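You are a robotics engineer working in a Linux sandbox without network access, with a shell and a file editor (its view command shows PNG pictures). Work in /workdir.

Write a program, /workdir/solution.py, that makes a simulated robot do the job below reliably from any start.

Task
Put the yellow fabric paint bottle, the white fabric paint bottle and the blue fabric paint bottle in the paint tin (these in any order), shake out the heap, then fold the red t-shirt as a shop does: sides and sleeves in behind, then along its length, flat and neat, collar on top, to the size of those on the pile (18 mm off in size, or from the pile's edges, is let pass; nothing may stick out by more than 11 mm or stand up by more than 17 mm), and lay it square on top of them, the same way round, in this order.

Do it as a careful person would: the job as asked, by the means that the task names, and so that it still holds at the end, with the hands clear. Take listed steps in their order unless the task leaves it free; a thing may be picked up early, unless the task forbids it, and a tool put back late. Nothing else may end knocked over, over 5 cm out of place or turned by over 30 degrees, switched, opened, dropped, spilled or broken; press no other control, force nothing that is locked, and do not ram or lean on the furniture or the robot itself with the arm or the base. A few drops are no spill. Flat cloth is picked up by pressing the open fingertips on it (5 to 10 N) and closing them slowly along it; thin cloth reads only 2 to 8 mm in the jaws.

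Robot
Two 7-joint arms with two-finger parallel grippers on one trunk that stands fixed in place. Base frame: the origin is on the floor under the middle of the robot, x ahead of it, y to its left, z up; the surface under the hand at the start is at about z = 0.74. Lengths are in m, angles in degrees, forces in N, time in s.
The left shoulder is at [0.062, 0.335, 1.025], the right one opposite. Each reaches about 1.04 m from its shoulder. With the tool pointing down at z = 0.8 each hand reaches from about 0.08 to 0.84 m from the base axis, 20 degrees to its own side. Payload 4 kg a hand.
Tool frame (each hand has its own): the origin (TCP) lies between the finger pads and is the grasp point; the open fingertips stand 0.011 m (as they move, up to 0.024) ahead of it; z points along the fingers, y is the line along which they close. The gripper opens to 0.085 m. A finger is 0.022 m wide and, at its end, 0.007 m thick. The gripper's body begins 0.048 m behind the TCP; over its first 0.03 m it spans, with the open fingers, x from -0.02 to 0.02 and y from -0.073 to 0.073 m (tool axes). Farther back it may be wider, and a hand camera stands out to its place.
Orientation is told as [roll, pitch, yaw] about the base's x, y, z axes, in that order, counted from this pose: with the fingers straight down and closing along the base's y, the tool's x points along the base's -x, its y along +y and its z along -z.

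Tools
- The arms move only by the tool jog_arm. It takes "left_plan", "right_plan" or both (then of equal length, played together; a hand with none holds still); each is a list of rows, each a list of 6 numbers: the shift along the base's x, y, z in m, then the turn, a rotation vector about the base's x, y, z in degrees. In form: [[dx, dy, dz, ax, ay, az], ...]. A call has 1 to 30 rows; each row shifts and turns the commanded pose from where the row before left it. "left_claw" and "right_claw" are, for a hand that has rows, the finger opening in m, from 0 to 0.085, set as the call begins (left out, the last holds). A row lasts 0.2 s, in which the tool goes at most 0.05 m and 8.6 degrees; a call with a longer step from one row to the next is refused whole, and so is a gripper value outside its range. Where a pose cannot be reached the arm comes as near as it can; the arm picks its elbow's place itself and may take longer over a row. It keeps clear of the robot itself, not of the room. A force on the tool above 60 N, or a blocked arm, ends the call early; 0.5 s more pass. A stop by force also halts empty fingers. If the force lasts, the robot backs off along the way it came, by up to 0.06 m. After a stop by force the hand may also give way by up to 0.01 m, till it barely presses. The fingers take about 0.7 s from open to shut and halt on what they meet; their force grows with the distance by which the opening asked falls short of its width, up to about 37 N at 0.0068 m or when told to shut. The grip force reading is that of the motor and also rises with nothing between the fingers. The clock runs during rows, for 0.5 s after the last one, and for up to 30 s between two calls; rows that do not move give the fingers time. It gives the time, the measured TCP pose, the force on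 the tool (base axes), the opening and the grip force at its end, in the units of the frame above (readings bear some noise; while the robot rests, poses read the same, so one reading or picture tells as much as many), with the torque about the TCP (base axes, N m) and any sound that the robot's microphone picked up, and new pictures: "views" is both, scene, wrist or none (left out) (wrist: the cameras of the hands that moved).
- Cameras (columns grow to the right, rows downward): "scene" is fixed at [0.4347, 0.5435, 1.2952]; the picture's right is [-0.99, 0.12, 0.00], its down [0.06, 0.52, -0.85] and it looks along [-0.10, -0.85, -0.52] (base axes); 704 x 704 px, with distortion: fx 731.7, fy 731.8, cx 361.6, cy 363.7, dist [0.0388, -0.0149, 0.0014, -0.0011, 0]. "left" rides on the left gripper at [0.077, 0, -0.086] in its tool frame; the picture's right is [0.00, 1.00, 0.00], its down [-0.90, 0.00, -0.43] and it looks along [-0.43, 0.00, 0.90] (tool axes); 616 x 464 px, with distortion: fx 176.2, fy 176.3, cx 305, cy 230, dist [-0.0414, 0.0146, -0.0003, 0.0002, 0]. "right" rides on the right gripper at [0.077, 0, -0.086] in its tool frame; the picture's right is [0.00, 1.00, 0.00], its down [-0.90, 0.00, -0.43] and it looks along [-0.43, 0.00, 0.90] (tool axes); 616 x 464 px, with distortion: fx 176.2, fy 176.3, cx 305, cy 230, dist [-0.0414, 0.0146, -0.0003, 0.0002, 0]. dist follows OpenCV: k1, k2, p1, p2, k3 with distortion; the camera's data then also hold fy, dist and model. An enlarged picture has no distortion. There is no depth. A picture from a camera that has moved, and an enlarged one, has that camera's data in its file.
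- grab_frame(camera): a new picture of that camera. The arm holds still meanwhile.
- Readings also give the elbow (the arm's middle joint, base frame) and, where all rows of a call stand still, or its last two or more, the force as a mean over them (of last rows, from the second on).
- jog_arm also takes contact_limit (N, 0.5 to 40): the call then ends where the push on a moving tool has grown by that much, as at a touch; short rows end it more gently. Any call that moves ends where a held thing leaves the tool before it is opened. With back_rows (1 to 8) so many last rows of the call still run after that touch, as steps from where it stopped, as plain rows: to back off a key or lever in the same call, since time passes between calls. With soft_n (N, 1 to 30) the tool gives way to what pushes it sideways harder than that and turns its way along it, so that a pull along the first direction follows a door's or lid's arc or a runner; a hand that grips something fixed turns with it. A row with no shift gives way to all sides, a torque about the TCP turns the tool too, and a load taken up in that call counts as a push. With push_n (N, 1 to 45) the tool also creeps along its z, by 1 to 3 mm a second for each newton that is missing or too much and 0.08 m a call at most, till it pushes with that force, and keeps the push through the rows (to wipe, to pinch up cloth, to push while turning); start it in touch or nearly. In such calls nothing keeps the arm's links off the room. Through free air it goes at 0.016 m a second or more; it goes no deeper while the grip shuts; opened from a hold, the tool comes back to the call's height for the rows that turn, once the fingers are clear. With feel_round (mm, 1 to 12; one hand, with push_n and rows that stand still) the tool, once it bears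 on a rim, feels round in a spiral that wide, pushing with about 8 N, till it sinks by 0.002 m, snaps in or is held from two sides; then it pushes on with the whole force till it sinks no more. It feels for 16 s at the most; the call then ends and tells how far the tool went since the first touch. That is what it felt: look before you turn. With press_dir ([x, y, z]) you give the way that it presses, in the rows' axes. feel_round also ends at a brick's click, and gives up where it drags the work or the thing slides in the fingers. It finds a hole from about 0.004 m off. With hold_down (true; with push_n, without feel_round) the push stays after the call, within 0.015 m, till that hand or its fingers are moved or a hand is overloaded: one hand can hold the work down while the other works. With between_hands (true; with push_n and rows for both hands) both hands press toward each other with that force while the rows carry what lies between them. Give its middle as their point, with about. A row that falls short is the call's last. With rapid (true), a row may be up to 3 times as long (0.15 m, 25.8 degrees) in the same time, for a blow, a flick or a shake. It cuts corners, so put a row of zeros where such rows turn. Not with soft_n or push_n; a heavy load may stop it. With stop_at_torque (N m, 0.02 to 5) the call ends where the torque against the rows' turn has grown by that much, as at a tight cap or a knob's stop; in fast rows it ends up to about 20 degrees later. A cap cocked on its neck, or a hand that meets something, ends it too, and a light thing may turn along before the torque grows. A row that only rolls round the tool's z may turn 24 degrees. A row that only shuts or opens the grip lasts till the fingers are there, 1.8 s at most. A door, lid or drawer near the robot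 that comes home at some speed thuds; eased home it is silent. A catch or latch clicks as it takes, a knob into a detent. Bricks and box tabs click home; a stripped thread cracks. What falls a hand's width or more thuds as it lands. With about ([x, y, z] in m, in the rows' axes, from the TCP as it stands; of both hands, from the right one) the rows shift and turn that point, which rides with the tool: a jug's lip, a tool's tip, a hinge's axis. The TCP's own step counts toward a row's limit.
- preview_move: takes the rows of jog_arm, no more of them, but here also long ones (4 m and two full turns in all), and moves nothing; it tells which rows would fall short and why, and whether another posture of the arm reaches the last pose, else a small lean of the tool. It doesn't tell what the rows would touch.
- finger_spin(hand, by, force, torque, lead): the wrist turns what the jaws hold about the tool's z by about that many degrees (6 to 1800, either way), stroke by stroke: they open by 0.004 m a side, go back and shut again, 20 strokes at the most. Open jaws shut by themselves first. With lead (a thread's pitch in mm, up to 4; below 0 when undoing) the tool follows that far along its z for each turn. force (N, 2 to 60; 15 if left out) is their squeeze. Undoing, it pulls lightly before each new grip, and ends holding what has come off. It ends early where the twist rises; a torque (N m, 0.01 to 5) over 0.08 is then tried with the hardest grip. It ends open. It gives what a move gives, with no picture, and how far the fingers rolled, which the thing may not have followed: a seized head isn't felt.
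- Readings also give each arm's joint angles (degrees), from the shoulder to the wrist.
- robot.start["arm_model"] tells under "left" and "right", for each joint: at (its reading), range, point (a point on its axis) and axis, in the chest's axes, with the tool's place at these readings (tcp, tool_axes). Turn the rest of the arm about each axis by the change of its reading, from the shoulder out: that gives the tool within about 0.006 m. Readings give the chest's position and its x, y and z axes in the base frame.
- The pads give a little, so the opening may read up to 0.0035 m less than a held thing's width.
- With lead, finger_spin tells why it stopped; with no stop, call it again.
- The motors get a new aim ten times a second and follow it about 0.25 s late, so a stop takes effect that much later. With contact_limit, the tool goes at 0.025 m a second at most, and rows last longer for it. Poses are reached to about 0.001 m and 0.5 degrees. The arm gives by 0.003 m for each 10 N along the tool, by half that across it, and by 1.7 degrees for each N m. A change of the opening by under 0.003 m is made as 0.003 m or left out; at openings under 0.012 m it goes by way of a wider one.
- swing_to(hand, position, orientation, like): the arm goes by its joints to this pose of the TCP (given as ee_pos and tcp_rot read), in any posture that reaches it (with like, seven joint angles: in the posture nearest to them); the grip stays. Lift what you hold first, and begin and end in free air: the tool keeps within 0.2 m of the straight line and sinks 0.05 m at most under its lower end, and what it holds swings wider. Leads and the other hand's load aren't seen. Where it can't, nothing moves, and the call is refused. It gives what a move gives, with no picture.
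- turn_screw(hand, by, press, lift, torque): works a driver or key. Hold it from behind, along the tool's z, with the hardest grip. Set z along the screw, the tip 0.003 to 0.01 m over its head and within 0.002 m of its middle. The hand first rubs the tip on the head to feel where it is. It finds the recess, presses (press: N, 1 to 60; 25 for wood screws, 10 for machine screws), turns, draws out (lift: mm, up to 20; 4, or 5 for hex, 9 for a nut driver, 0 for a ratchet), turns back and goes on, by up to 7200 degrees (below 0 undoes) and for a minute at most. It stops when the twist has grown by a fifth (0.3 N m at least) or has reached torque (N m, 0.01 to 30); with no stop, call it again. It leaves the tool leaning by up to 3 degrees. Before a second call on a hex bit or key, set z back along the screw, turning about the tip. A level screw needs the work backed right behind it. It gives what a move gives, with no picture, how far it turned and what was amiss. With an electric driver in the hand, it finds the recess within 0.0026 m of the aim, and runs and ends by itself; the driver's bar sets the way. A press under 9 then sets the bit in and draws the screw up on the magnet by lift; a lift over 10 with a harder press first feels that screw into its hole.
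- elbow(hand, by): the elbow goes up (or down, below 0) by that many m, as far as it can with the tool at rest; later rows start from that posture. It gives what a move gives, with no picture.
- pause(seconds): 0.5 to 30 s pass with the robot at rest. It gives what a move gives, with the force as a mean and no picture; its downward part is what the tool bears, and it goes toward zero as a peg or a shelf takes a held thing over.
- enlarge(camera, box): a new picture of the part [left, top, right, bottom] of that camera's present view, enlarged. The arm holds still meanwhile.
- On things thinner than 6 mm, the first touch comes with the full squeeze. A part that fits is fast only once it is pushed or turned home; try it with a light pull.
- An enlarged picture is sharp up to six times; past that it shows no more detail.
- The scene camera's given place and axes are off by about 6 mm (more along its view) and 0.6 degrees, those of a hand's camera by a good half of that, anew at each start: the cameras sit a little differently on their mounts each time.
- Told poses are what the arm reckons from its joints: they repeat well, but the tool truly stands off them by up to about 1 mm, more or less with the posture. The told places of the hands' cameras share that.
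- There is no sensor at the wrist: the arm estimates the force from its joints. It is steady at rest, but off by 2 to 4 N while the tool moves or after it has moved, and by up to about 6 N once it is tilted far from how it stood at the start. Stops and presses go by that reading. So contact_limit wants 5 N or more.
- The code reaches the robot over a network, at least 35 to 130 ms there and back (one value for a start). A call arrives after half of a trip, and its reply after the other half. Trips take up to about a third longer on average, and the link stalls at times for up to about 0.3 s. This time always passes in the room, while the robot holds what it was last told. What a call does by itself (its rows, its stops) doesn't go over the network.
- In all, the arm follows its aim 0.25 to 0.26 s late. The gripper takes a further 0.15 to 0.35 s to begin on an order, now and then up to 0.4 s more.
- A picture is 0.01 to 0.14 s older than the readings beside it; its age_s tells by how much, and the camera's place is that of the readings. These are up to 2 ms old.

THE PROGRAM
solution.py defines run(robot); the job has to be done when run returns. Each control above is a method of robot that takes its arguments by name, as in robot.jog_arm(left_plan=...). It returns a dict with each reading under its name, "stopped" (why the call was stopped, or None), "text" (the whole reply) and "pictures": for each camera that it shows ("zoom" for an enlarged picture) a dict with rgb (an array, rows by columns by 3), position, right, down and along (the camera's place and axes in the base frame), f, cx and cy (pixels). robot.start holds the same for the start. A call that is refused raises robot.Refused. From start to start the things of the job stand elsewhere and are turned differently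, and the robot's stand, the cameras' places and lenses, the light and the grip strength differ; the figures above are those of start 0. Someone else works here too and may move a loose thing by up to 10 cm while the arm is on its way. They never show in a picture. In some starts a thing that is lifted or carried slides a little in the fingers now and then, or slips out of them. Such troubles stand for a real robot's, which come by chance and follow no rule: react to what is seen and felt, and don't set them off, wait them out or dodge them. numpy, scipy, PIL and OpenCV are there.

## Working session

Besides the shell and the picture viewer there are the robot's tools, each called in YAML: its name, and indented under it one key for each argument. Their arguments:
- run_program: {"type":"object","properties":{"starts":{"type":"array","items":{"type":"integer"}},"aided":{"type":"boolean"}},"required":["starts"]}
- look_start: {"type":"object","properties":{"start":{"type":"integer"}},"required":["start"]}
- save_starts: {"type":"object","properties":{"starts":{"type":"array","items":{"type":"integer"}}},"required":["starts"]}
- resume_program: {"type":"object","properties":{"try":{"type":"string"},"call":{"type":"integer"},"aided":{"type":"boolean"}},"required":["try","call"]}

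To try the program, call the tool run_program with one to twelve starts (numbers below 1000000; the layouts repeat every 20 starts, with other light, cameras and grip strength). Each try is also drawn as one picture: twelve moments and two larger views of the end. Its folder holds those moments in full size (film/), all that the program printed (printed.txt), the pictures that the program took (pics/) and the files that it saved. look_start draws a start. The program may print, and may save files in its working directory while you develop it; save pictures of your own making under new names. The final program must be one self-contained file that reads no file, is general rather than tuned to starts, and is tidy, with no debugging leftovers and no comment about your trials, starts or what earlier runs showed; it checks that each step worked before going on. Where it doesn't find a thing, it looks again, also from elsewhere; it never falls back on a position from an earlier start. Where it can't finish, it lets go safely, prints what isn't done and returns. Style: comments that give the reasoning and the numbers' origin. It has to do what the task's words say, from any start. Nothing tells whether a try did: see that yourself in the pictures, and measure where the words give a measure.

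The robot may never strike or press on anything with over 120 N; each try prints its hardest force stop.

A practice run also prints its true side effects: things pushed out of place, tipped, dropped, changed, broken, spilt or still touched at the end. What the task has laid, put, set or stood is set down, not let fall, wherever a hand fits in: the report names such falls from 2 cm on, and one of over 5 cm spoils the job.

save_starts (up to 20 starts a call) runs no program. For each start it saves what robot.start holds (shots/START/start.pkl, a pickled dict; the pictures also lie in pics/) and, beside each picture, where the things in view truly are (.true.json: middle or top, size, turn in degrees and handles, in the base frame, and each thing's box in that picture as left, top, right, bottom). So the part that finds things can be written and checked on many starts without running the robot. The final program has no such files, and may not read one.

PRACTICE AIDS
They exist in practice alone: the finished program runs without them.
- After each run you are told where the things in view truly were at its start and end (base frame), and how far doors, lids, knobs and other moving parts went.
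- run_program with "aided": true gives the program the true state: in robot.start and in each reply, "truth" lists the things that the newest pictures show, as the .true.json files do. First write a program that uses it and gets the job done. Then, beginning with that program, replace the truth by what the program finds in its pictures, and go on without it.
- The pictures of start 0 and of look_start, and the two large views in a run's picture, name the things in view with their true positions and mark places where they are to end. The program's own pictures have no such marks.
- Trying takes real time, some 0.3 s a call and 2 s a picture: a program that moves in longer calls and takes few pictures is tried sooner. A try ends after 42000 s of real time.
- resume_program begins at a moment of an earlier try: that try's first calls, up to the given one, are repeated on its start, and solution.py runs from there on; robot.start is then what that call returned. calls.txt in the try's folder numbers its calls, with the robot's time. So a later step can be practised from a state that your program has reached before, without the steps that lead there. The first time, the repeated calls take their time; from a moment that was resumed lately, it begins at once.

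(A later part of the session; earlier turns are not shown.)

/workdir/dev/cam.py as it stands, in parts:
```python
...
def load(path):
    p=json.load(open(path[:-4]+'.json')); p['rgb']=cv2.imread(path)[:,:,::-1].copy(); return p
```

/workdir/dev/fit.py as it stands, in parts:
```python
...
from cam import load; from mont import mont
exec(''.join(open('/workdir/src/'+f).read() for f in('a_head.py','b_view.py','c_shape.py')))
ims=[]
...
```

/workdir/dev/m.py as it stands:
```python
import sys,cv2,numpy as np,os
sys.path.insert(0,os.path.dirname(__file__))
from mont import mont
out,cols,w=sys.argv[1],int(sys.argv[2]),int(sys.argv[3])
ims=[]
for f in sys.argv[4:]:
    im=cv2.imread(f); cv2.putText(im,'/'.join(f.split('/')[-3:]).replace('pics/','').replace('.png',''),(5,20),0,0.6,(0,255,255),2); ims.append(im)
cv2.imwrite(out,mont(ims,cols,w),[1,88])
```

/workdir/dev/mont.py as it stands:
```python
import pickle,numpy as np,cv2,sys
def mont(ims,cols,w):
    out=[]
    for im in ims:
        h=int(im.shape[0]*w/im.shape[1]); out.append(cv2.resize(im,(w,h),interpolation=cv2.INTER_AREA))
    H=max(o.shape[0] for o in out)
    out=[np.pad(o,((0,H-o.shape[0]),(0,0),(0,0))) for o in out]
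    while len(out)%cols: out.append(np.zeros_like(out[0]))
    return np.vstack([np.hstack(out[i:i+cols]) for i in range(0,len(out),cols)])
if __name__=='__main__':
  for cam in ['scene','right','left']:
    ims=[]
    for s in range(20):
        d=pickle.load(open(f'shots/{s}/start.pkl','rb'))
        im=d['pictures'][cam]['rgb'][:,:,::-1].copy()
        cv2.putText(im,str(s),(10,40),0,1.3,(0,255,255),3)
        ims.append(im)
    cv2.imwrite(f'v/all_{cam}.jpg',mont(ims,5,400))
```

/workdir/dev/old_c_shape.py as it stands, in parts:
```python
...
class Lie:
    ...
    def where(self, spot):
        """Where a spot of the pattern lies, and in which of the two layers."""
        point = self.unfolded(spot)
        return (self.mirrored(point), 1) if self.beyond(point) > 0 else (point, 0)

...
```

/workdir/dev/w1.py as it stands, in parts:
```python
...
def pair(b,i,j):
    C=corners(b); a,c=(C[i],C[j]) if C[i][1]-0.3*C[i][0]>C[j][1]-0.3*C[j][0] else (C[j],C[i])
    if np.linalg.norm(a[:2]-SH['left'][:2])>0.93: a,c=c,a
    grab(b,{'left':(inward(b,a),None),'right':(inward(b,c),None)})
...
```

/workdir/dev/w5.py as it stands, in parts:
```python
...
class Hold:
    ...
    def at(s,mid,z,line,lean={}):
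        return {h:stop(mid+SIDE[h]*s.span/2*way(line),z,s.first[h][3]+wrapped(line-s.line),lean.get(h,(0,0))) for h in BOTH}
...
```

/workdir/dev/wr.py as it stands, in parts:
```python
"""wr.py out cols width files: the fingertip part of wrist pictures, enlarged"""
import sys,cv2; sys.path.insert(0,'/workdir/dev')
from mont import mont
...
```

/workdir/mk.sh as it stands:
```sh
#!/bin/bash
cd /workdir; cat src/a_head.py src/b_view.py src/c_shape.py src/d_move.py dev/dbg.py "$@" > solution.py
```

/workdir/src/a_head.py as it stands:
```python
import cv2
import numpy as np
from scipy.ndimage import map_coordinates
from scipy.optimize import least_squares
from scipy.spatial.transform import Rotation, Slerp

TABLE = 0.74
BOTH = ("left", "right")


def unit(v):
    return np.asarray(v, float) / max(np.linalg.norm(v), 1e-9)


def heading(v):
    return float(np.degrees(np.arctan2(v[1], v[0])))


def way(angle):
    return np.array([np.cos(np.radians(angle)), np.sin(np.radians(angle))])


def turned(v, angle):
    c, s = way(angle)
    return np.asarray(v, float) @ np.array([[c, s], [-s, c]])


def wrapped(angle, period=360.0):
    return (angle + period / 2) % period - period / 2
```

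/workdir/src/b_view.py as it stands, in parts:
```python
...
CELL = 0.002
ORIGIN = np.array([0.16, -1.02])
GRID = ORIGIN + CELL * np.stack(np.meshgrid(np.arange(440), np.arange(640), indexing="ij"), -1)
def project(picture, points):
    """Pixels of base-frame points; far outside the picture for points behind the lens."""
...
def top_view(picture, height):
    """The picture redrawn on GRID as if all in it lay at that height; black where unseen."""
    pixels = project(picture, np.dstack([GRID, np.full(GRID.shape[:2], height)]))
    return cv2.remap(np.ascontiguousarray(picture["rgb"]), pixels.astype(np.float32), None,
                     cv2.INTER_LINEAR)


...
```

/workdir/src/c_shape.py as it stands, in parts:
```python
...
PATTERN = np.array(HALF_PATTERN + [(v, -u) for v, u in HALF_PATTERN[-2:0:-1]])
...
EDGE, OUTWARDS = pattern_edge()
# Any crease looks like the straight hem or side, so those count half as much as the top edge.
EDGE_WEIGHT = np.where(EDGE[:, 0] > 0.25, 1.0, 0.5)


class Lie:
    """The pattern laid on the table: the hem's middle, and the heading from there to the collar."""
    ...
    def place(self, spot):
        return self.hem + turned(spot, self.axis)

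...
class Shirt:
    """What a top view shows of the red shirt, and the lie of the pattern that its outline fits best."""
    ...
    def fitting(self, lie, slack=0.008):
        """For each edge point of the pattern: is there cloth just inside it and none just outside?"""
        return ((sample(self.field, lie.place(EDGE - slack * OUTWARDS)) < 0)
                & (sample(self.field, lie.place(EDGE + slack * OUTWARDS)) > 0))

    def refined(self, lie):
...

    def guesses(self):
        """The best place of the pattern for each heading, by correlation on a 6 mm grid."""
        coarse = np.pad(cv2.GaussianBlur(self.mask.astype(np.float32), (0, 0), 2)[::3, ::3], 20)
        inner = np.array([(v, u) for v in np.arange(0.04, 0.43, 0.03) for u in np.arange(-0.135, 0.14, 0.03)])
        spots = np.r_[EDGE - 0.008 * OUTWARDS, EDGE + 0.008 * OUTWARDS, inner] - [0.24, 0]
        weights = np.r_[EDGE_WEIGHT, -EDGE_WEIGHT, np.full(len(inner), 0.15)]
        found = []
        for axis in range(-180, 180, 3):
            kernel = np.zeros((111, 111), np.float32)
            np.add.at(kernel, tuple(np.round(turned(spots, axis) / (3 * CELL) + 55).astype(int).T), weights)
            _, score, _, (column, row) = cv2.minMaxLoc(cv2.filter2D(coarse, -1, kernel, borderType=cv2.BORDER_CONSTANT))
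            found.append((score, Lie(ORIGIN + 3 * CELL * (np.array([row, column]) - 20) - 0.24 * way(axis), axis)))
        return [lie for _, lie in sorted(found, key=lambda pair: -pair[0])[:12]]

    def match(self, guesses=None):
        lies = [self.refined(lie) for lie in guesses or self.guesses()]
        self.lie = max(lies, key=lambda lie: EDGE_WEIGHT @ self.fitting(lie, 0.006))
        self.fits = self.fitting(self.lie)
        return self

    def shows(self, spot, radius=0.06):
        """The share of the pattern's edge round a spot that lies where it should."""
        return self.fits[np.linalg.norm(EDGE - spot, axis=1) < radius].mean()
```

```bash
cd /workdir; cat > dev/ds.py <<'E'
"""dataset of survey pictures with the true corners"""
import glob,json,re,ast,pickle,sys
def items(pat):
    out=[]
    for d in sorted(glob.glob('/workdir/runs/'+pat)):
        try: L=open(d+'/log.txt').read().split('\n')
        except: continue
        Z=sorted(glob.glob(d+'/pics/*_zoom.json')); k=0; sh=None; op=''
        for i,l in enumerate(L):
            if l.startswith('      shirt'): sh=l
            if l.startswith('OP'): op=l[:8]
            if re.match(r'\d+ enlarge',l):
                s=L[i+1] if L[i+1].startswith('      shirt') else sh
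                if k<len(Z):
                    j=json.load(open(Z[k]))
                    m=re.match(r'\s+shirt (\[\[.*\]\]) (\[.*?\]) (\S+) (\S+)',s or '')
                    if m and 'right' in l and j['f']<350 and j['position'][2]>1.2:
                        out.append(dict(f=Z[k][:-4]+'png',corners=ast.literal_eval(m[1]),neck=ast.literal_eval(m[2]),open=float(m[3]),top=float(m[4]),op=op,next=L[i+1+(s is L[i+1])][:12]))
                k+=1
    return out
if __name__=='__main__':
    for t in items(sys.argv[1]): print(t['f'][14:],t['open'],t['top'],t['op'],'|',t['next'])
E
python3 dev/ds.py '0*' | awk '$2>0.2' | wc -l; python3 dev/ds.py '0*' | awk '$2>0.2' | cut -c1-90 | head -150
```

```text
114
007_start0/pics/057_zoom.png 0.6 0.774  | fit [   0.52
007_start0/pics/069_zoom.png 0.72 0.785  | flat [ 0.299
007_start0/pics/083_zoom.png 0.59 0.787  | after right 
007_start0/pics/092_zoom.png 0.36 0.793  | strip [ 0.51
007_start0/pics/103_zoom.png 0.35 0.793  | packet [ 0.5
007_start0/pics/117_zoom.png 0.35 0.793  | pile [ 0.227
007_start0/pics/128_zoom.png 0.35 0.793  | laid [ 0.458
007_start1/pics/057_zoom.png 0.6 0.772  | fit [   0.53
007_start1/pics/069_zoom.png 0.72 0.786  | flat [ 0.303
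007_start1/pics/081_zoom.png 0.59 0.778  | after right 
007_start1/pics/092_zoom.png 0.36 0.796  | strip [ 0.56
007_start1/pics/102_zoom.png 0.24 0.795  | packet [ 0.6
007_start1/pics/116_zoom.png 0.24 0.795  | pile [ 0.354
007_start1/pics/126_zoom.png 0.23 0.859  | laid [ 0.336
007_start2/pics/056_zoom.png 0.54 0.778  | fit [   0.55
007_start2/pics/068_zoom.png 0.62 0.779  | flat [ 0.259
007_start2/pics/080_zoom.png 0.5 0.78  | after right 
007_start2/pics/092_zoom.png 0.29 0.785  | strip [ 0.54
007_start2/pics/103_zoom.png 0.3 0.793  | packet [ 0.5
007_start2/pics/118_zoom.png 0.3 0.793  | pile [ 0.26 
007_start2/pics/129_zoom.png 0.22 0.86  | laid [ 0.347
007_start3/pics/055_zoom.png 0.52 0.774  | fit [   0.51
007_start3/pics/068_zoom.png 0.66 0.783  | flat [ 0.294
007_start3/pics/080_zoom.png 0.67 0.778  | flat [ 0.294
007_start3/pics/089_zoom.png 0.53 0.78  | after right 
007_start3/pics/101_zoom.png 0.33 0.785  | strip [ 0.52
007_start3/pics/112_zoom.png 0.23 0.8  | packet [ 0.6
007_start3/pics/126_zoom.png 0.23 0.8  | pile [ 0.268
007_start3/pics/137_zoom.png 0.23 0.8  | laid [ 0.601
007_start4/pics/056_zoom.png 0.51 0.779  | fit [   0.57
007_start4/pics/069_zoom.png 0.65 0.78  | flat [ 0.271
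007_start4/pics/082_zoom.png 0.66 0.78  | flat [ 0.273
007_start4/pics/091_zoom.png 0.52 0.781  | after right 
007_start4/pics/103_zoom.png 0.3 0.786  | strip [ 0.52
007_start4/pics/115_zoom.png 0.22 0.812  | packet [ 0.5
007_start4/pics/129_zoom.png 0.22 0.812  | pile [ 0.26 
007_start4/pics/139_zoom.png 0.22 0.812  | laid [ 0.590
007_start5/pics/059_zoom.png 0.58 0.774  | fit [   0.55
007_start5/pics/073_zoom.png 0.7 0.776  | flat [ 0.316
007_start5/pics/084_zoom.png 0.56 0.783  | after right 
007_start5/pics/094_zoom.png 0.33 0.794  | strip [ 0.56
007_start5/pics/105_zoom.png 0.23 0.792  | packet [ 0.6
007_start5/pics/118_zoom.png 0.23 0.792  | pile [ 0.387
008_start0/pics/057_zoom.png 0.23 0.822 OP heap  | STATE area 0
008_start0/pics/081_zoom.png 0.68 0.77 OP heap  | STATE area 0
008_start0/pics/093_zoom.png 0.92 0.775 OP hem | STATE area 0
008_start0/pics/108_zoom.png 0.93 0.776 OP cuffs | STATE area 0
008_start0/pics/124_zoom.png 0.83 0.78 OP cuffs | STATE area 0
008_start0/pics/137_zoom.png 0.63 0.795 OP cuffs | SIDE area 0.
008_start0/pics/147_zoom.png 0.45 0.795 OP cuffs | SIDE area 0.
008_start0/pics/157_zoom.png 0.25 0.794 OP cuffs | PACKET [ 0.6
008_start1/pics/058_zoom.png 0.23 0.807 OP heap  | STATE area 0
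008_start1/pics/080_zoom.png 0.29 0.808 OP heap  | STATE area 0
008_start1/pics/101_zoom.png 0.79 0.768 OP heap  | STATE area 0
008_start1/pics/113_zoom.png 0.92 0.77 OP hem | STATE area 0
008_start1/pics/128_zoom.png 0.93 0.774 OP cuffs | STATE area 0
008_start1/pics/140_zoom.png 0.75 0.775 OP cuffs | HALF area 0.
008_start1/pics/149_zoom.png 0.73 0.776 OP cuffs | SIDE area 0.
008_start1/pics/157_zoom.png 0.55 0.776 OP cuffs | HALF area 0.
008_start1/pics/166_zoom.png 0.52 0.776 OP cuffs | SIDE area 0.
008_start1/pics/176_zoom.png 0.28 0.792 OP cuffs | PACKET [ 0.6
008_start1/pics/188_zoom.png 0.28 0.792 OP cuffs | pile [ 0.366
008_start1/pics/197_zoom.png 0.34 0.823 OP cuffs | LAID [ 0.377
008_start2/pics/087_zoom.png 0.55 0.776 OP heap  | STATE area 0
008_start2/pics/107_zoom.png 0.69 0.786 OP heap  | STATE area 0
008_start2/pics/119_zoom.png 0.85 0.767 OP hem | STATE area 0
008_start5/pics/057_zoom.png 0.33 0.784 OP heap  | STATE area 0
008_start5/pics/076_zoom.png 0.23 0.862 OP heap  | STATE area 0
008_start5/pics/098_zoom.png 0.38 0.795 OP heap  | STATE area 0
008_start5/pics/118_zoom.png 0.33 0.785 OP heap  | STATE area 0
008_start5/pics/138_zoom.png 0.27 0.788 OP heap  | STATE area 0
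008_start5/pics/158_zoom.png 0.27 0.79 OP heap  | STATE area 0
008_start6/pics/079_zoom.png 0.65 0.781 OP heap  | STATE area 0
008_start6/pics/092_zoom.png 0.89 0.769 OP hem | STATE area 0
008_start6/pics/105_zoom.png 0.71 0.774 OP hem | SIDE area 0.
008_start6/pics/115_zoom.png 0.54 0.785 OP hem | SIDE area 0.
008_start6/pics/125_zoom.png 0.3 0.793 OP hem | PACKET [ 0.6
008_start6/pics/137_zoom.png 0.3 0.793 OP hem | pile [ 0.364
008_start6/pics/147_zoom.png 0.35 0.82 OP hem | LAID [ 0.348
008_start7/pics/086_zoom.png 0.66 0.774 OP heap  | STATE area 0
008_start7/pics/106_zoom.png 0.76 0.775 OP right | STATE area 0
008_start7/pics/118_zoom.png 0.94 0.776 OP hem | STATE area 0
008_start7/pics/133_zoom.png 0.74 0.775 OP cuffs | STATE area 0
011_start0/pics/089_zoom.png 0.45 0.788 OP heap  | STATE area 0
011_start0/pics/122_zoom.png 0.58 0.784 OP heap  | STATE area 0
011_start0/pics/156_zoom.png 0.72 0.77 OP heap  | STATE area 0
011_start1/pics/088_zoom.png 0.52 0.786 OP heap  | STATE area 0
011_start1/pics/102_zoom.png 0.77 0.782 OP cuffs | STATE area 0
011_start1/pics/123_zoom.png 0.35 0.786 OP heap  | STATE area 0
011_start1/pics/143_zoom.png 0.52 0.777 OP heap  | STATE area 0
011_start1/pics/163_zoom.png 0.58 0.773 OP heap  | STATE area 0
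011_start14/pics/089_zoom.png 0.54 0.775 OP heap  | STATE area 0
011_start14/pics/102_zoom.png 0.74 0.782 OP cuffs | STATE area 0
011_start14/pics/123_zoom.png 0.46 0.782 OP heap  | STATE area 0
011_start14/pics/144_zoom.png 0.41 0.775 OP heap  | STATE area 0
011_start14/pics/164_zoom.png 0.4 0.775 OP heap  | STATE area 0
011_start15/pics/088_zoom.png 0.58 0.797 OP heap  | STATE area 0
011_start15/pics/101_zoom.png 0.85 0.783 OP cuffs | STATE area 0
011_start15/pics/114_zoom.png 0.89 0.769 OP cuffs | STATE area 0
011_start15/pics/127_zoom.png 0.89 0.771 OP hem N | STATE area 0
011_start15/pics/128_zoom.png 0.89 0.771 OP hem N | 104 jog_a t=
011_start15/pics/137_zoom.png 0.92 0.778 OP hem N | ROLLED area 
011_start15/pics/146_zoom.png 0.89 0.768 OP hem N | ROLLED area 
011_start15/pics/155_zoom.png 0.66 0.776 OP hem N | SIDE area 0.
011_start15/pics/164_zoom.png 0.58 0.776 OP hem N | SIDE area 0.
011_start15/pics/187_zoom.png 0.33 0.785 OP hem N | pile [ 0.385
011_start6/pics/089_zoom.png 0.54 0.783 OP heap  | STATE area 0
011_start6/pics/124_zoom.png 0.51 0.789 OP heap  | STATE area 0
011_start6/pics/144_zoom.png 0.5 0.778 OP heap  | STATE area 0
011_start6/pics/164_zoom.png 0.5 0.776 OP heap  | STATE area 0
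011_start8/pics/088_zoom.png 0.44 0.781 OP heap  | STATE area 0
011_start8/pics/111_zoom.png 0.57 0.81 OP heap  | STATE area 0
011_start8/pics/123_zoom.png 0.76 0.775 OP cuffs | STATE area 0
011_start8/pics/157_zoom.png 0.65 0.766 OP heap  | STATE area 0
```

```bash
cd /workdir; cp src/c_shape.py dev/c_shape_old.py; cat > /tmp/e1.py <<'E'
import sys,time,pickle; sys.path.insert(0,'/workdir/dev')
from cam import load; from ds import items
exec(''.join(open('/workdir/src/'+f).read() for f in('a_head.py','b_view.py','c_shape.py')))
D=[t for t in items('0*') if t['open']>0.2 and t['next'].startswith(('STATE','fit','flat','ROLLED'))]
for t in D:
    t['view']=top_view(load(t['f']),0.745)
pickle.dump(D,open('/tmp/D.pkl','wb')); print(len(D))
E
python3 /tmp/e1.py
cat > /tmp/e2.py <<'E'
import sys,time,pickle; sys.path.insert(0,'/workdir/dev')
from mont import mont
exec(''.join(open('/workdir/src/'+f).read() for f in('a_head.py','b_view.py','c_shape.py')))
D=pickle.load(open('/tmp/D.pkl','rb'))
D=[t for t in D if eval(sys.argv[2])]
ims=[]
for t in D:
    v=t['view']; s=Shirt(v)
    im=np.ascontiguousarray(v[:,:,::-1]).copy()
    px=lambda q:tuple(int(x) for x in((np.array(q[:2])-ORIGIN)/CELL+0.5)[::-1])
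    for c,col in zip(t['corners']+[t['neck']],[(255,0,0),(255,255,0),(0,255,255),(0,160,255),(255,255,255)]): cv2.circle(im,px(c),4,col,-1)
    im=np.ascontiguousarray(im[::-1,::-1][55:-25,85:-140]); cv2.putText(im,t['f'][15:].replace('pics/','').replace('_start','_')[:-9]+' %.3f'%(s.mask.sum()*CELL**2),(5,20),0,0.7,(0,255,255),2); ims.append(im)
cv2.imwrite(sys.argv[1],mont(ims,6,270),[1,88])
E
python3 /tmp/e2.py v/a.jpg "'011_' not in t['f']"
```

```text
66
```

View /workdir/v/a.jpg

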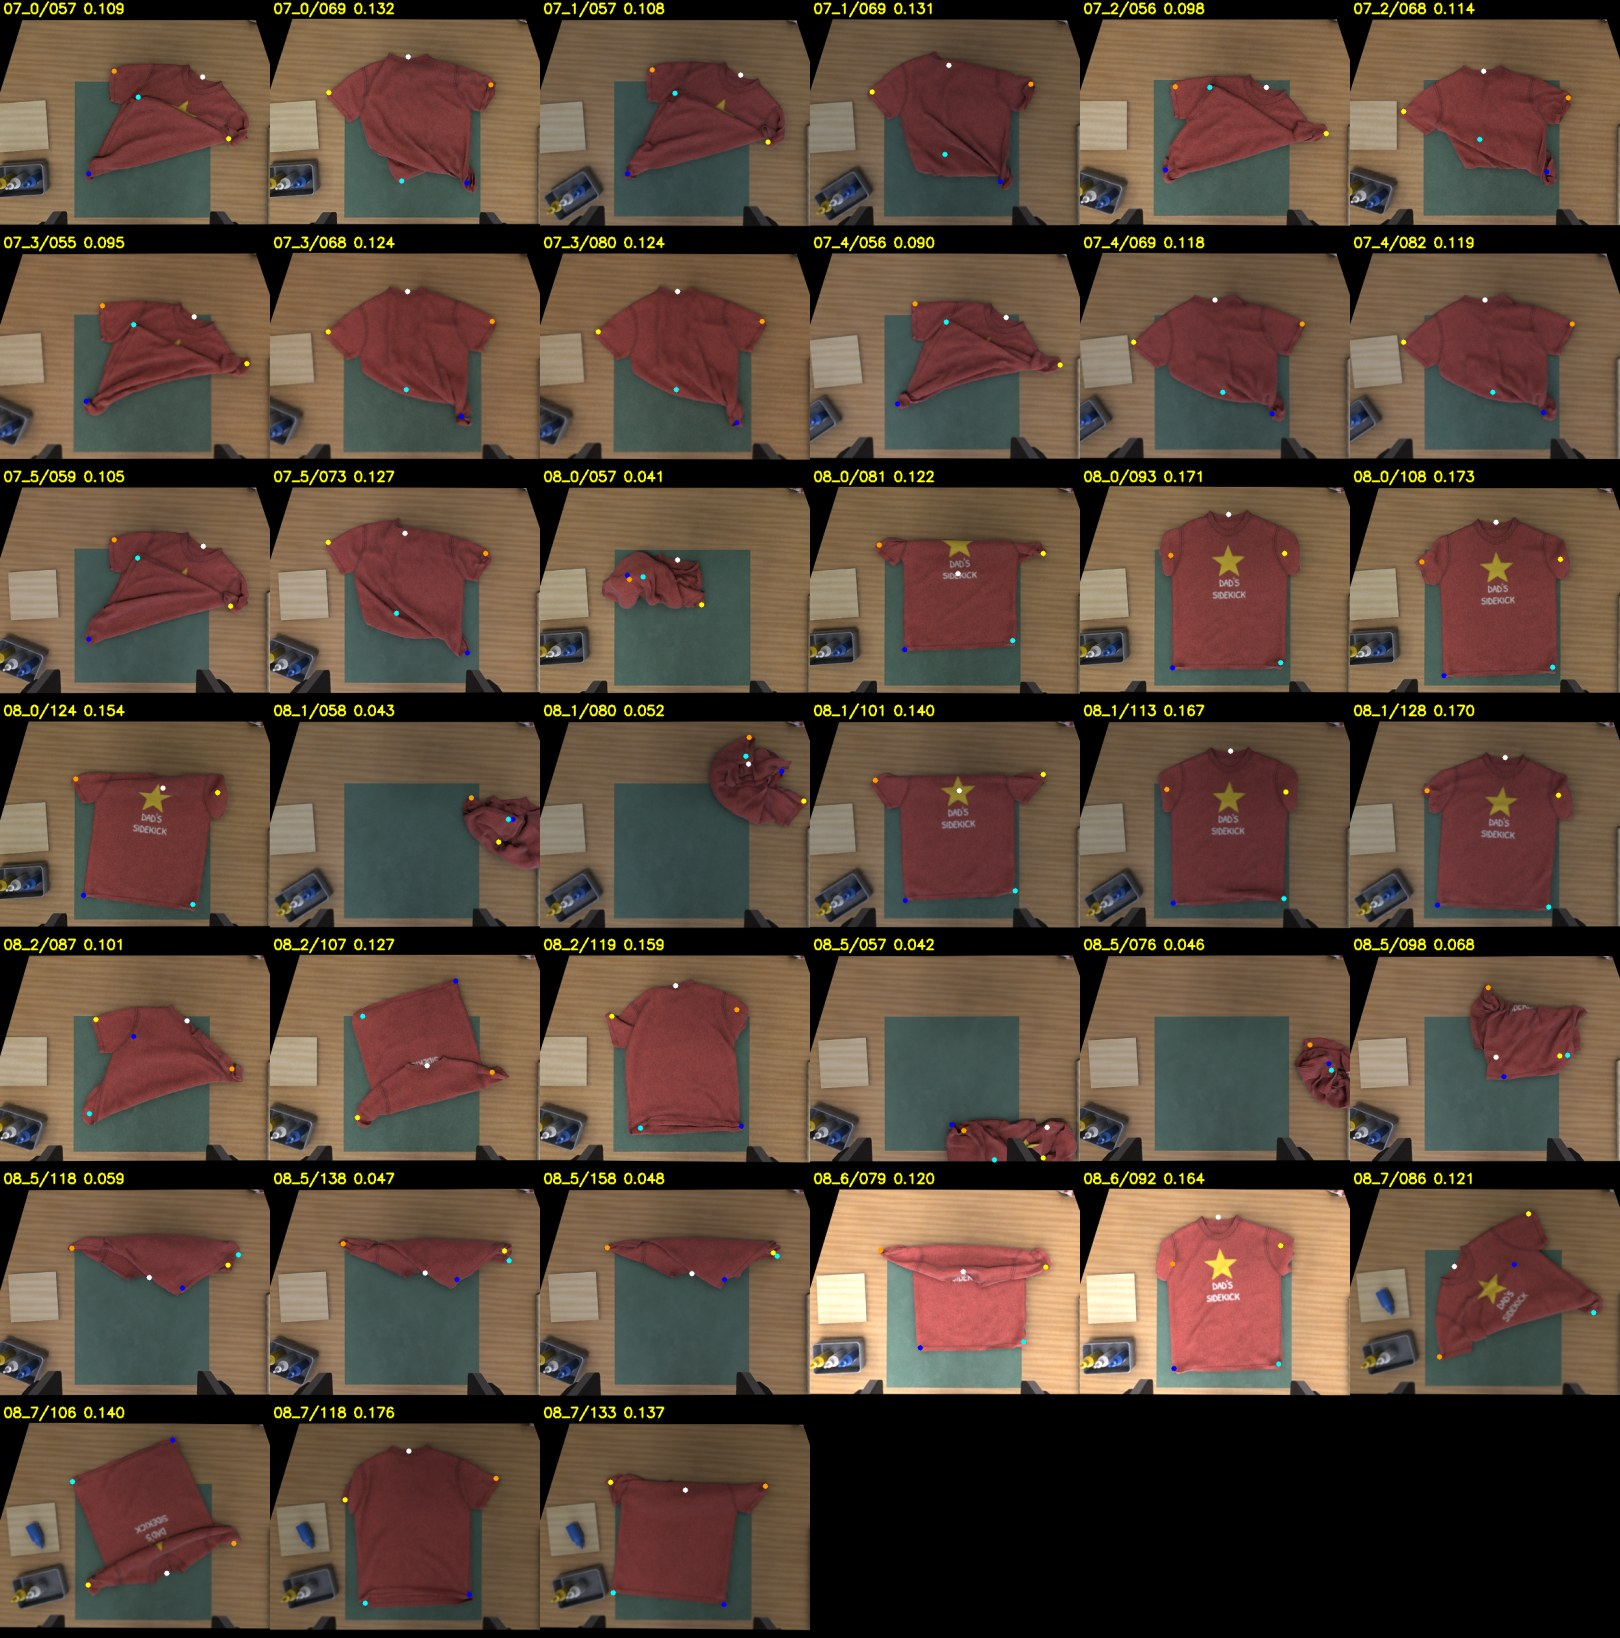

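```bash
cd /workdir; python3 - <<'E'
s=open('src/c_shape.py').read()
a=s.index('    def guesses(self):'); b=s.index('    def shows(')
new='''    def guesses(self):
        """The best place of the pattern for each heading, by correlation on a 6 mm grid."""
        coarse = np.pad(cv2.GaussianBlur(self.mask.astype(np.float32), (0, 0), 3)[::3, ::3], 30)
        rims = np.r_[EDGE - 0.012 * OUTWARDS, EDGE + 0.012 * OUTWARDS]
        found = []
        for axis in range(-180, 180, 4):
            def cells(spots):
                return np.round(turned(spots - [0.24, 0], axis) / (3 * CELL) + 55).astype(np.int32)
            kernel = np.zeros((111, 111), np.float32)
            cv2.fillPoly(kernel, [cells(PATTERN)[:, ::-1]], COVER * (3 * CELL) ** 2)
            np.add.at(kernel, tuple(cells(rims).T), np.r_[EDGE_WEIGHT, -EDGE_WEIGHT])
            _, score, _, (column, row) = cv2.minMaxLoc(cv2.filter2D(coarse, -1, kernel, borderType=cv2.BORDER_CONSTANT))
            found.append((score, Lie(ORIGIN + 3 * CELL * (np.array([row, column]) - 30) - 0.24 * way(axis), axis)))
        peaks = [now for k, now in enumerate(found) if now[0] >= max(found[k - 1][0], found[(k + 1) % len(found)][0])]
        return [lie for _, lie in sorted(peaks, key=lambda pair: -pair[0])[:8]]

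    def stray(self, lie):
        """The area of cloth that lies outside the pattern."""
        inside = np.zeros(self.mask.shape, np.uint8)
        cv2.fillPoly(inside, [np.round((lie.place(EDGE + 0.004 * OUTWARDS) - ORIGIN) / CELL).astype(np.int32)[:, ::-1]], 1)
        return (self.mask & (inside == 0)).sum() * CELL ** 2

    def match(self, guesses=None):
        def score(lie):
            return (EDGE_WEIGHT @ np.mean([self.fitting(lie, slack) for slack in (0.006, 0.012, 0.024)], 0)
                    - COVER * self.stray(lie))
        guesses = guesses or self.guesses()
        self.lie = max(guesses + [self.refined(lie) for lie in guesses], key=score)
        self.fits = self.fitting(self.lie)
        return self

'''
s=s[:a]+new+s[b:]
s=s.replace("EDGE_WEIGHT = np.where(EDGE[:, 0] > 0.25, 1.0, 0.5)\n","EDGE_WEIGHT = np.where(EDGE[:, 0] > 0.25, 1.0, 0.5)\nEDGE_WEIGHT /= EDGE_WEIGHT.sum()\nCOVER = 12.0\n")
open('src/c_shape.py','w').write(s)
E
cat > /tmp/e3.py <<'E'
import sys,time,pickle; sys.path.insert(0,'/workdir/dev')
from mont import mont
exec(''.join(open('/workdir/src/'+f).read() for f in('a_head.py','b_view.py','c_shape.py')))
D=pickle.load(open('/tmp/D.pkl','rb'))
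COVER=float(sys.argv[2])
ims=[]
for t in D:
    v=t['view']; s=Shirt(v); area=s.mask.sum()*CELL**2
    if area<0.065 or ('007_' in t['f'] and t['f'][23] in '134'): continue
    t0=time.time(); s.match(); L=s.lie
    im=np.ascontiguousarray(v[:,:,::-1]).copy()
    px=lambda q:tuple(int(x) for x in((np.array(q[:2])-ORIGIN)/CELL+0.5)[::-1])
    for q,ok in list(zip(EDGE,s.fits))[::2]: cv2.circle(im,px(L.place(q)),1,(0,255,255) if ok else (255,100,0),-1)
    im=np.ascontiguousarray(im[::-1,::-1][55:-25,85:-140]); cv2.putText(im,t['f'][15:].replace('pics/','').replace('_start','_')[:-9]+' %.3f %.3f'%(area,s.stray(L)),(5,20),0,0.7,(0,255,255),2); ims.append(im)
print(time.time()-t0)
cv2.imwrite(sys.argv[1],mont(ims,8,230),[1,88])
E
python3 /tmp/e3.py v/a.jpg 12
```

```text
0.3448598384857178
```

View /workdir/v/a.jpg

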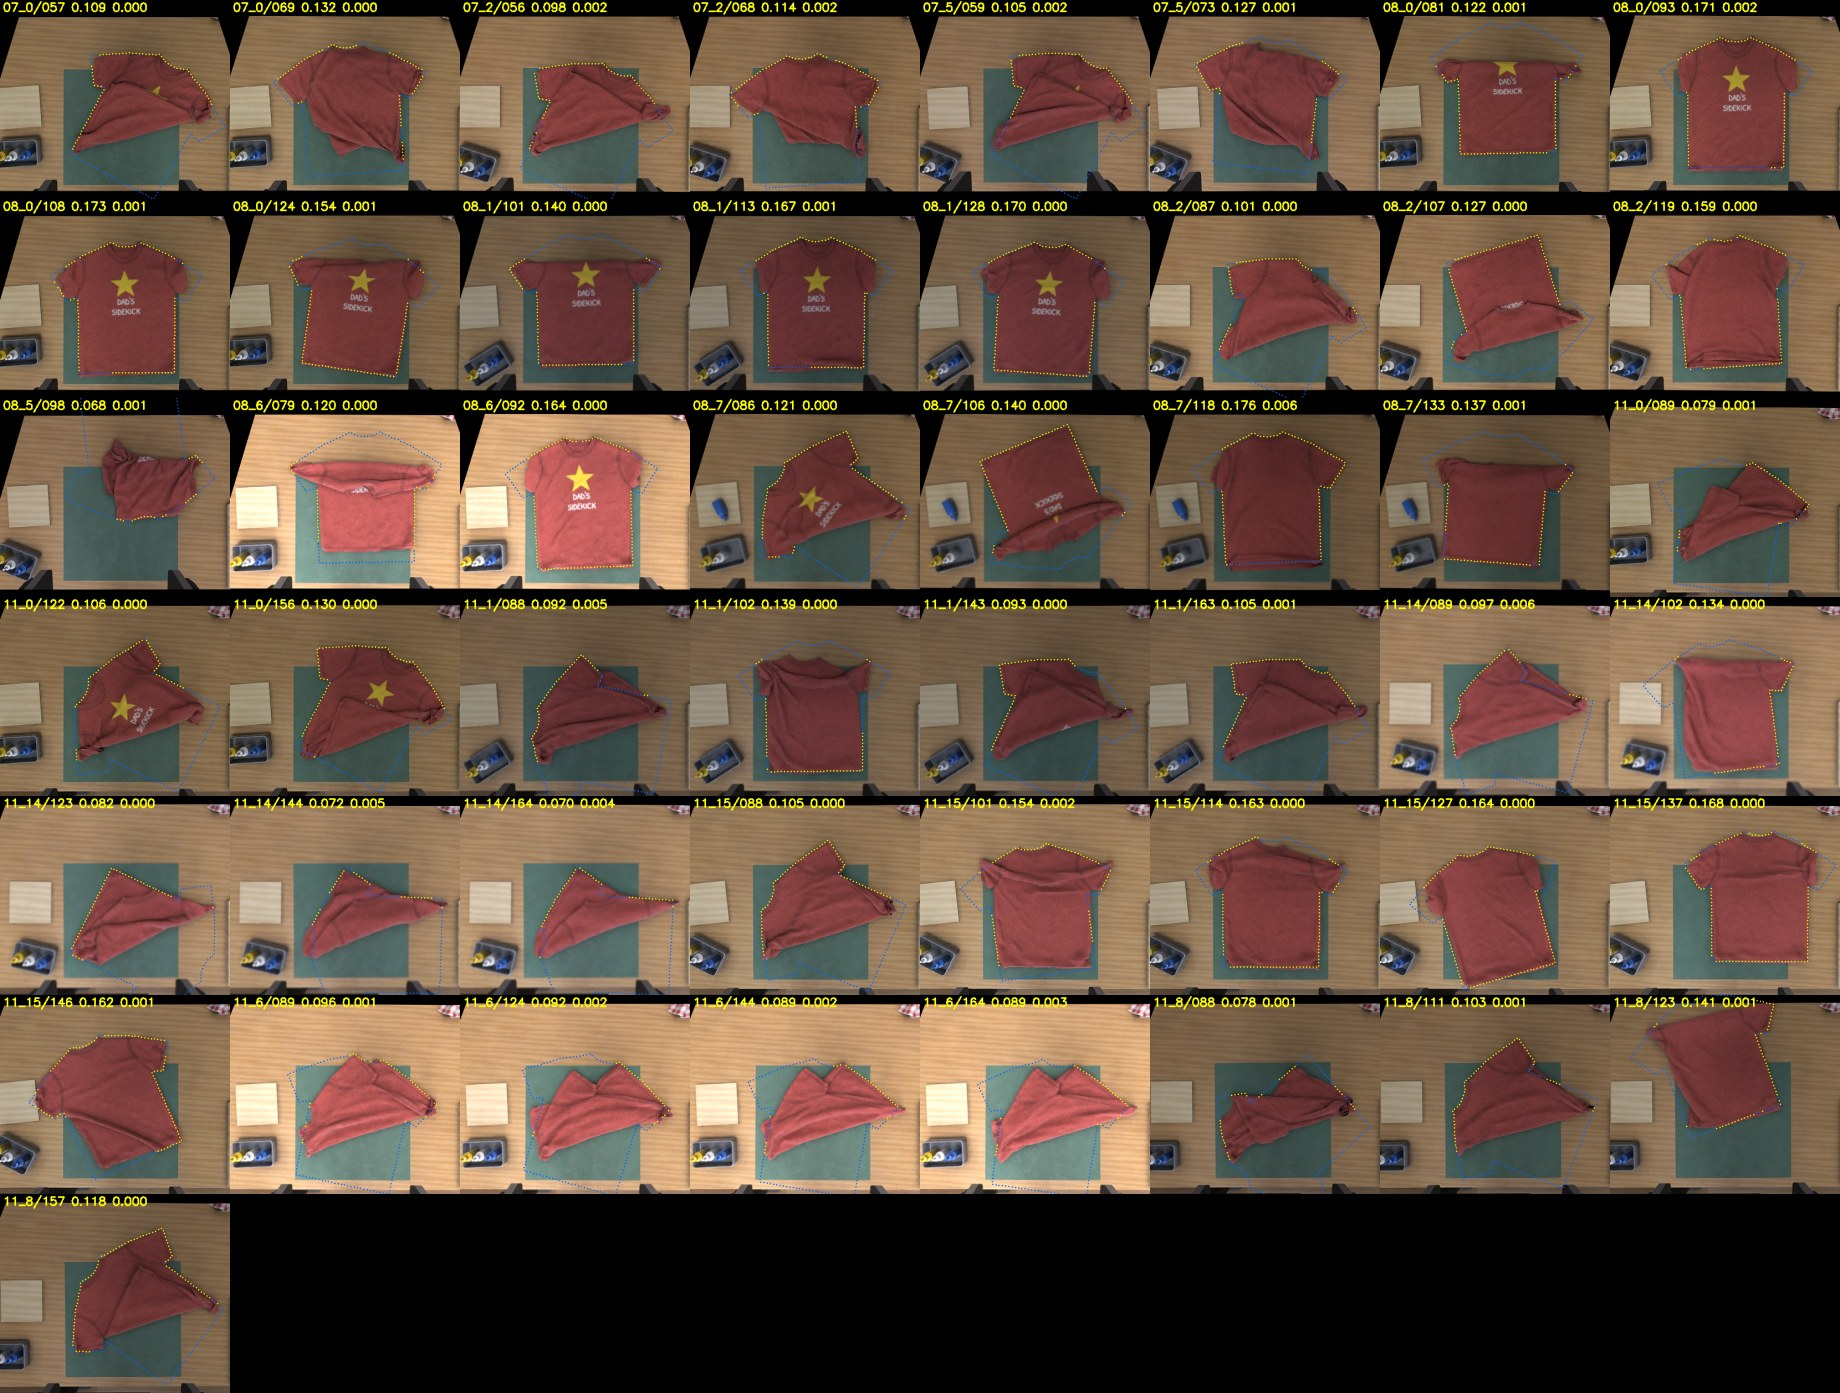

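```bash
cd /workdir; python3 dev/m.py v/a.jpg 4 460 $(for s in 0 6 14; do echo runs/011_start$s/pics/0{06,13,16,40}_zoom.png; done); python3 - <<'E'
import json
print(json.load(open('/workdir/runs/011_start0/pics/016_zoom.json')))
E
ls shots/0 shots/0/pics; python3 dev/m.py v/b.jpg 4 460 $(for s in 0 7 13 19; do echo shots/$s/pics/000_{left,right}.png; done)
```

```text
{'position': [0.4674, 0.0, 1.1159], 'right': [-0.0014, -1.0, 0.0], 'down': [-0.9366, 0.0013, 0.3505], 'along': [-0.3505, 0.0005, -0.9366], 'f': 317.1, 'cx': 309.9, 'cy': 401.3, 'age_s': 0.035}
shots/0:
pics
start.pkl

shots/0/pics:
000_left.json
000_left.png
000_left.true.json
000_right.json
000_right.png
000_right.true.json
000_scene.json
000_scene.png
000_scene.true.json
```

View /workdir/v/a.jpg

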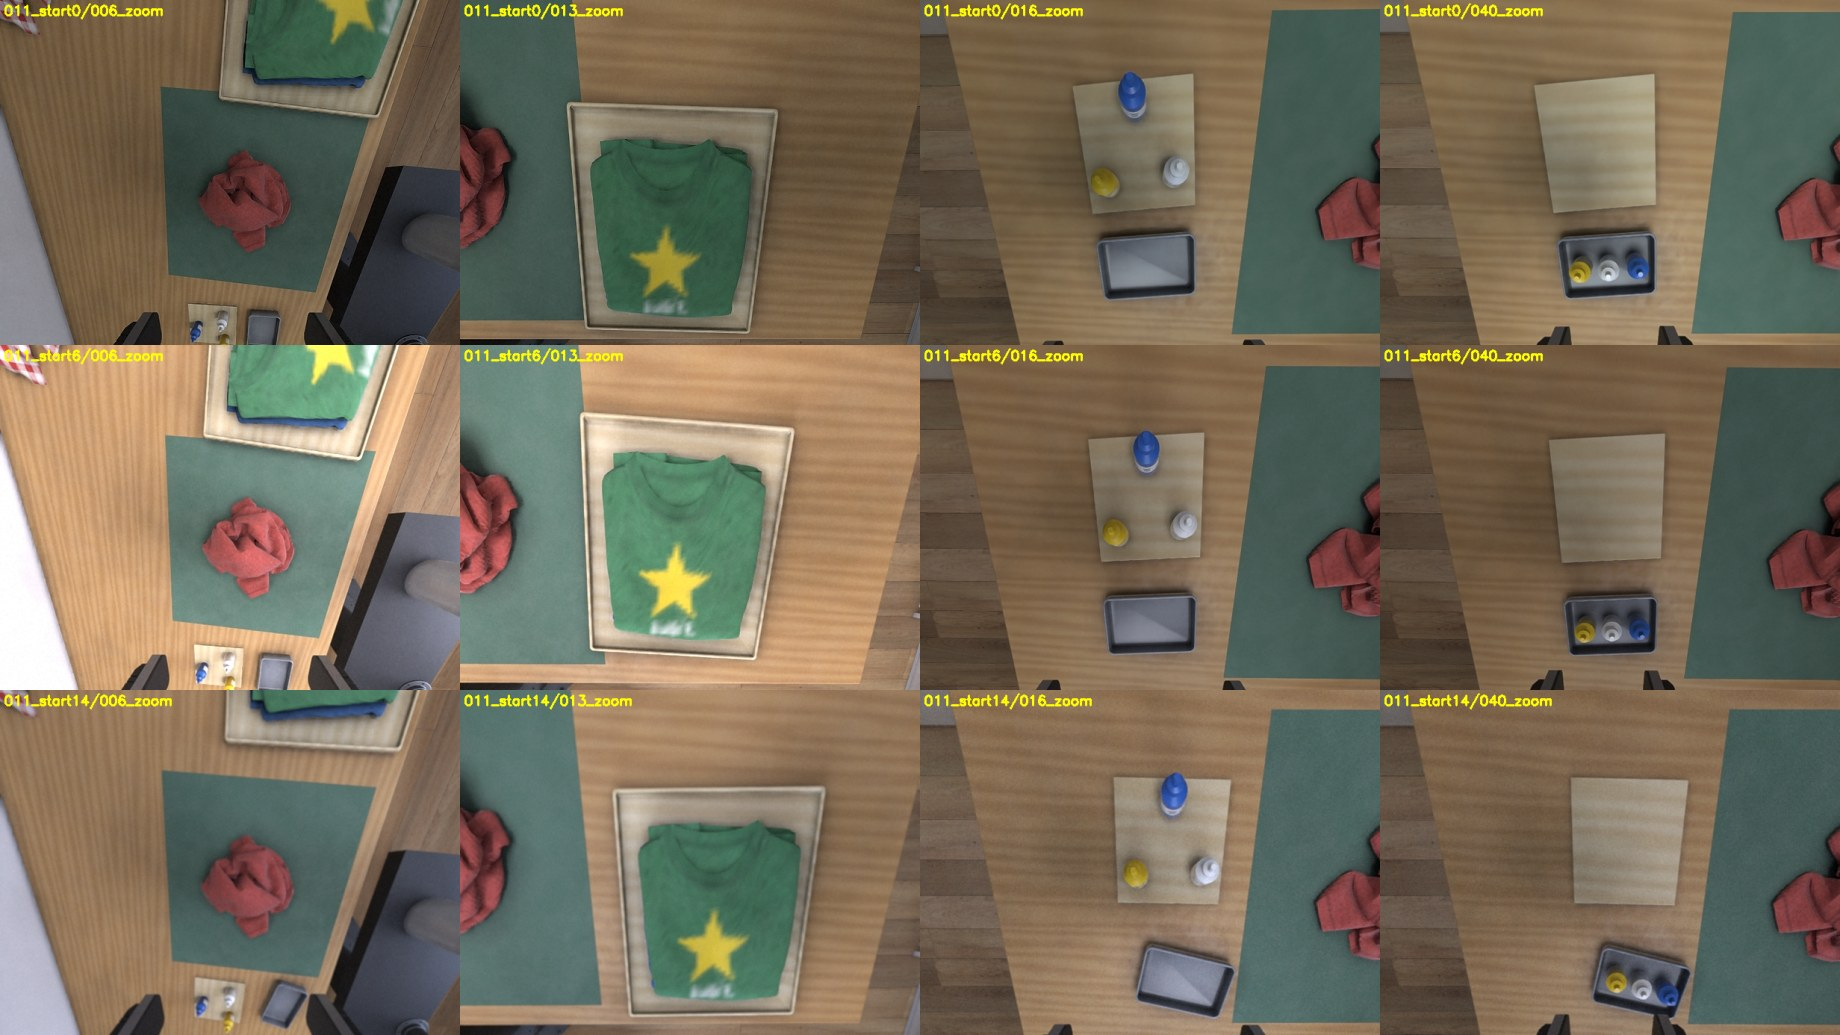

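View /workdir/v/b.jpg

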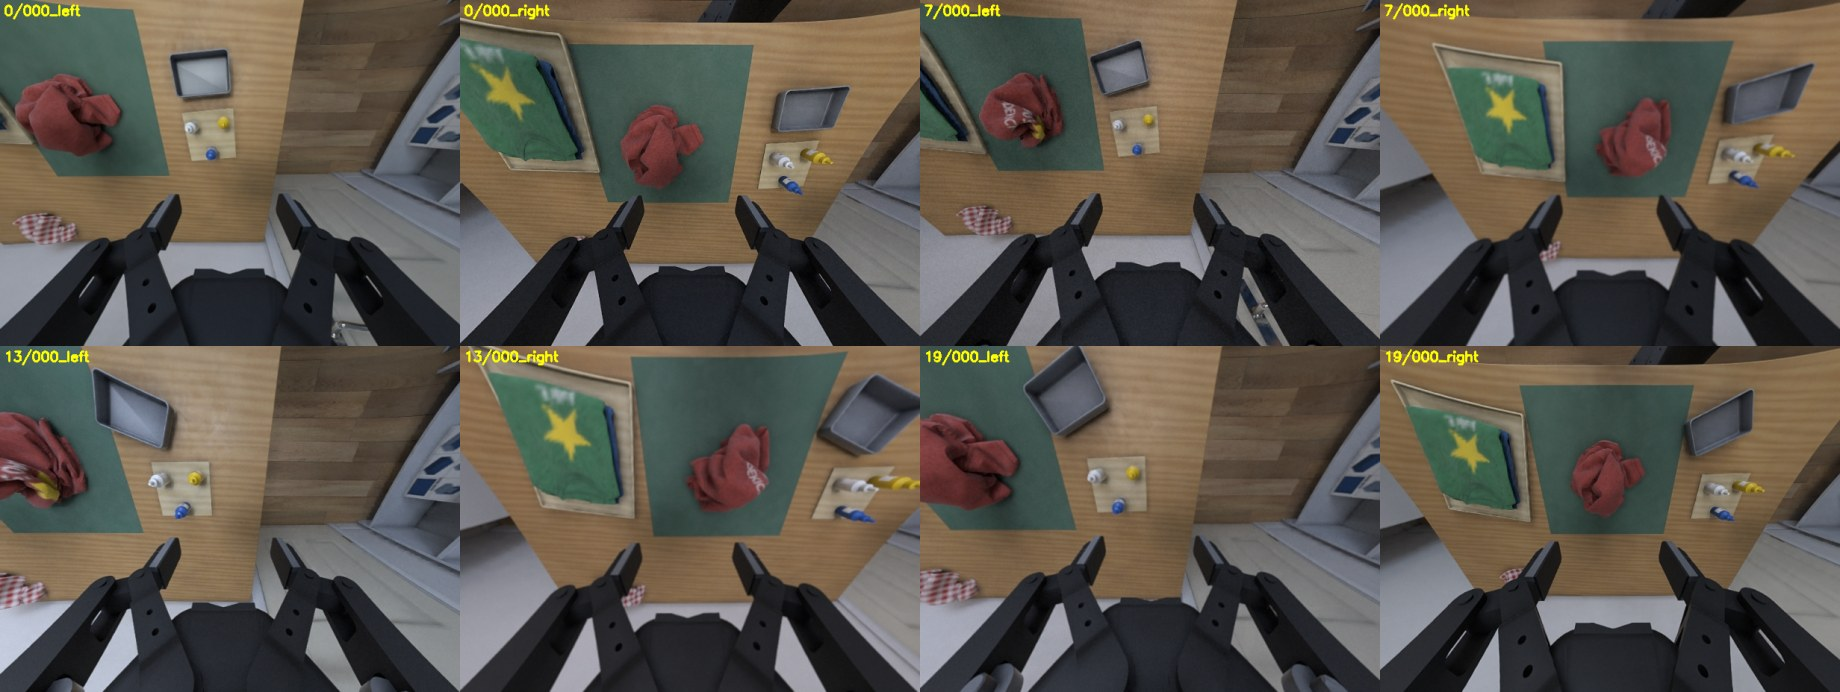

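```bash
cd /workdir; cat > /tmp/c1.py <<'E'
import sys,time,pickle,json; sys.path.insert(0,'/workdir/dev')
from cam import load
exec(''.join(open('/workdir/src/'+f).read() for f in('a_head.py','b_view.py','c_shape.py')))
np.set_printoptions(precision=2,suppress=True,linewidth=200)
def col(p,P,r=1):
    u=project(p,np.array([P]))[0].round().astype(int)
    if not(2<u[0]<p['rgb'].shape[1]-2 and 2<u[1]<p['rgb'].shape[0]-2): return np.full(3,np.nan)
    return p['rgb'][u[1]-r:u[1]+r+1,u[0]-r:u[0]+r+1].reshape(-1,3).mean(0)
for s in range(20):
  for cam in('left','right'):
    p=load(f'shots/{s}/pics/000_{cam}.png'); T=json.load(open(f'shots/{s}/pics/000_{cam}.true.json'))
    T=T if isinstance(T,list) else T['things']
    v=top_view(p,0.74); m=(GRID[...,0]>0.25)&(GRID[...,1]<0.2)&(GRID[...,1]>-0.9)&(v.sum(2)>60); px=v[m].astype(float); px=px[(px[:,0]>px[:,1]*1.1)&(px[:,1]>px[:,2]*1.15)]; wood=np.median(px,0)
    o={}
    for t in T:
        c=t['centre']
        if t['name']=='paint tin' and c[2]<0.75: o['tin']=col(p,c)
        if t['name']=='folded green t-shirt': o['green']=col(p,np.array(c)+[0.02,0.06,0.01])
        if t['name']=='mixing board': o['board']=col(p,np.array(c)+[0.04,-0.045,0])
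    B=sorted([t['centre'] for t in T if t['name']=='fabric paint bottle'])
    if len(B)==3 and cam=='left': o['white']=col(p,np.array(B[1])+[0,0,0.015],0); o['yel']=col(p,np.array(B[0])+[0,0,0.015],0)
    o['mat']=col(p,[0.32,-0.22,0.74])
    print(s,cam[0],wood,(wood/wood[1])[[0,2]],*[f'{k}{c/wood}' for k,c in o.items()])
E
python3 /tmp/c1.py | cut -c1-210
```

```text
Traceback (most recent call last):
  File "/tmp/c1.py", line 16, in <module>
    c=t['centre']
      ~^^^^^^^^^^
KeyError: 'centre'
```

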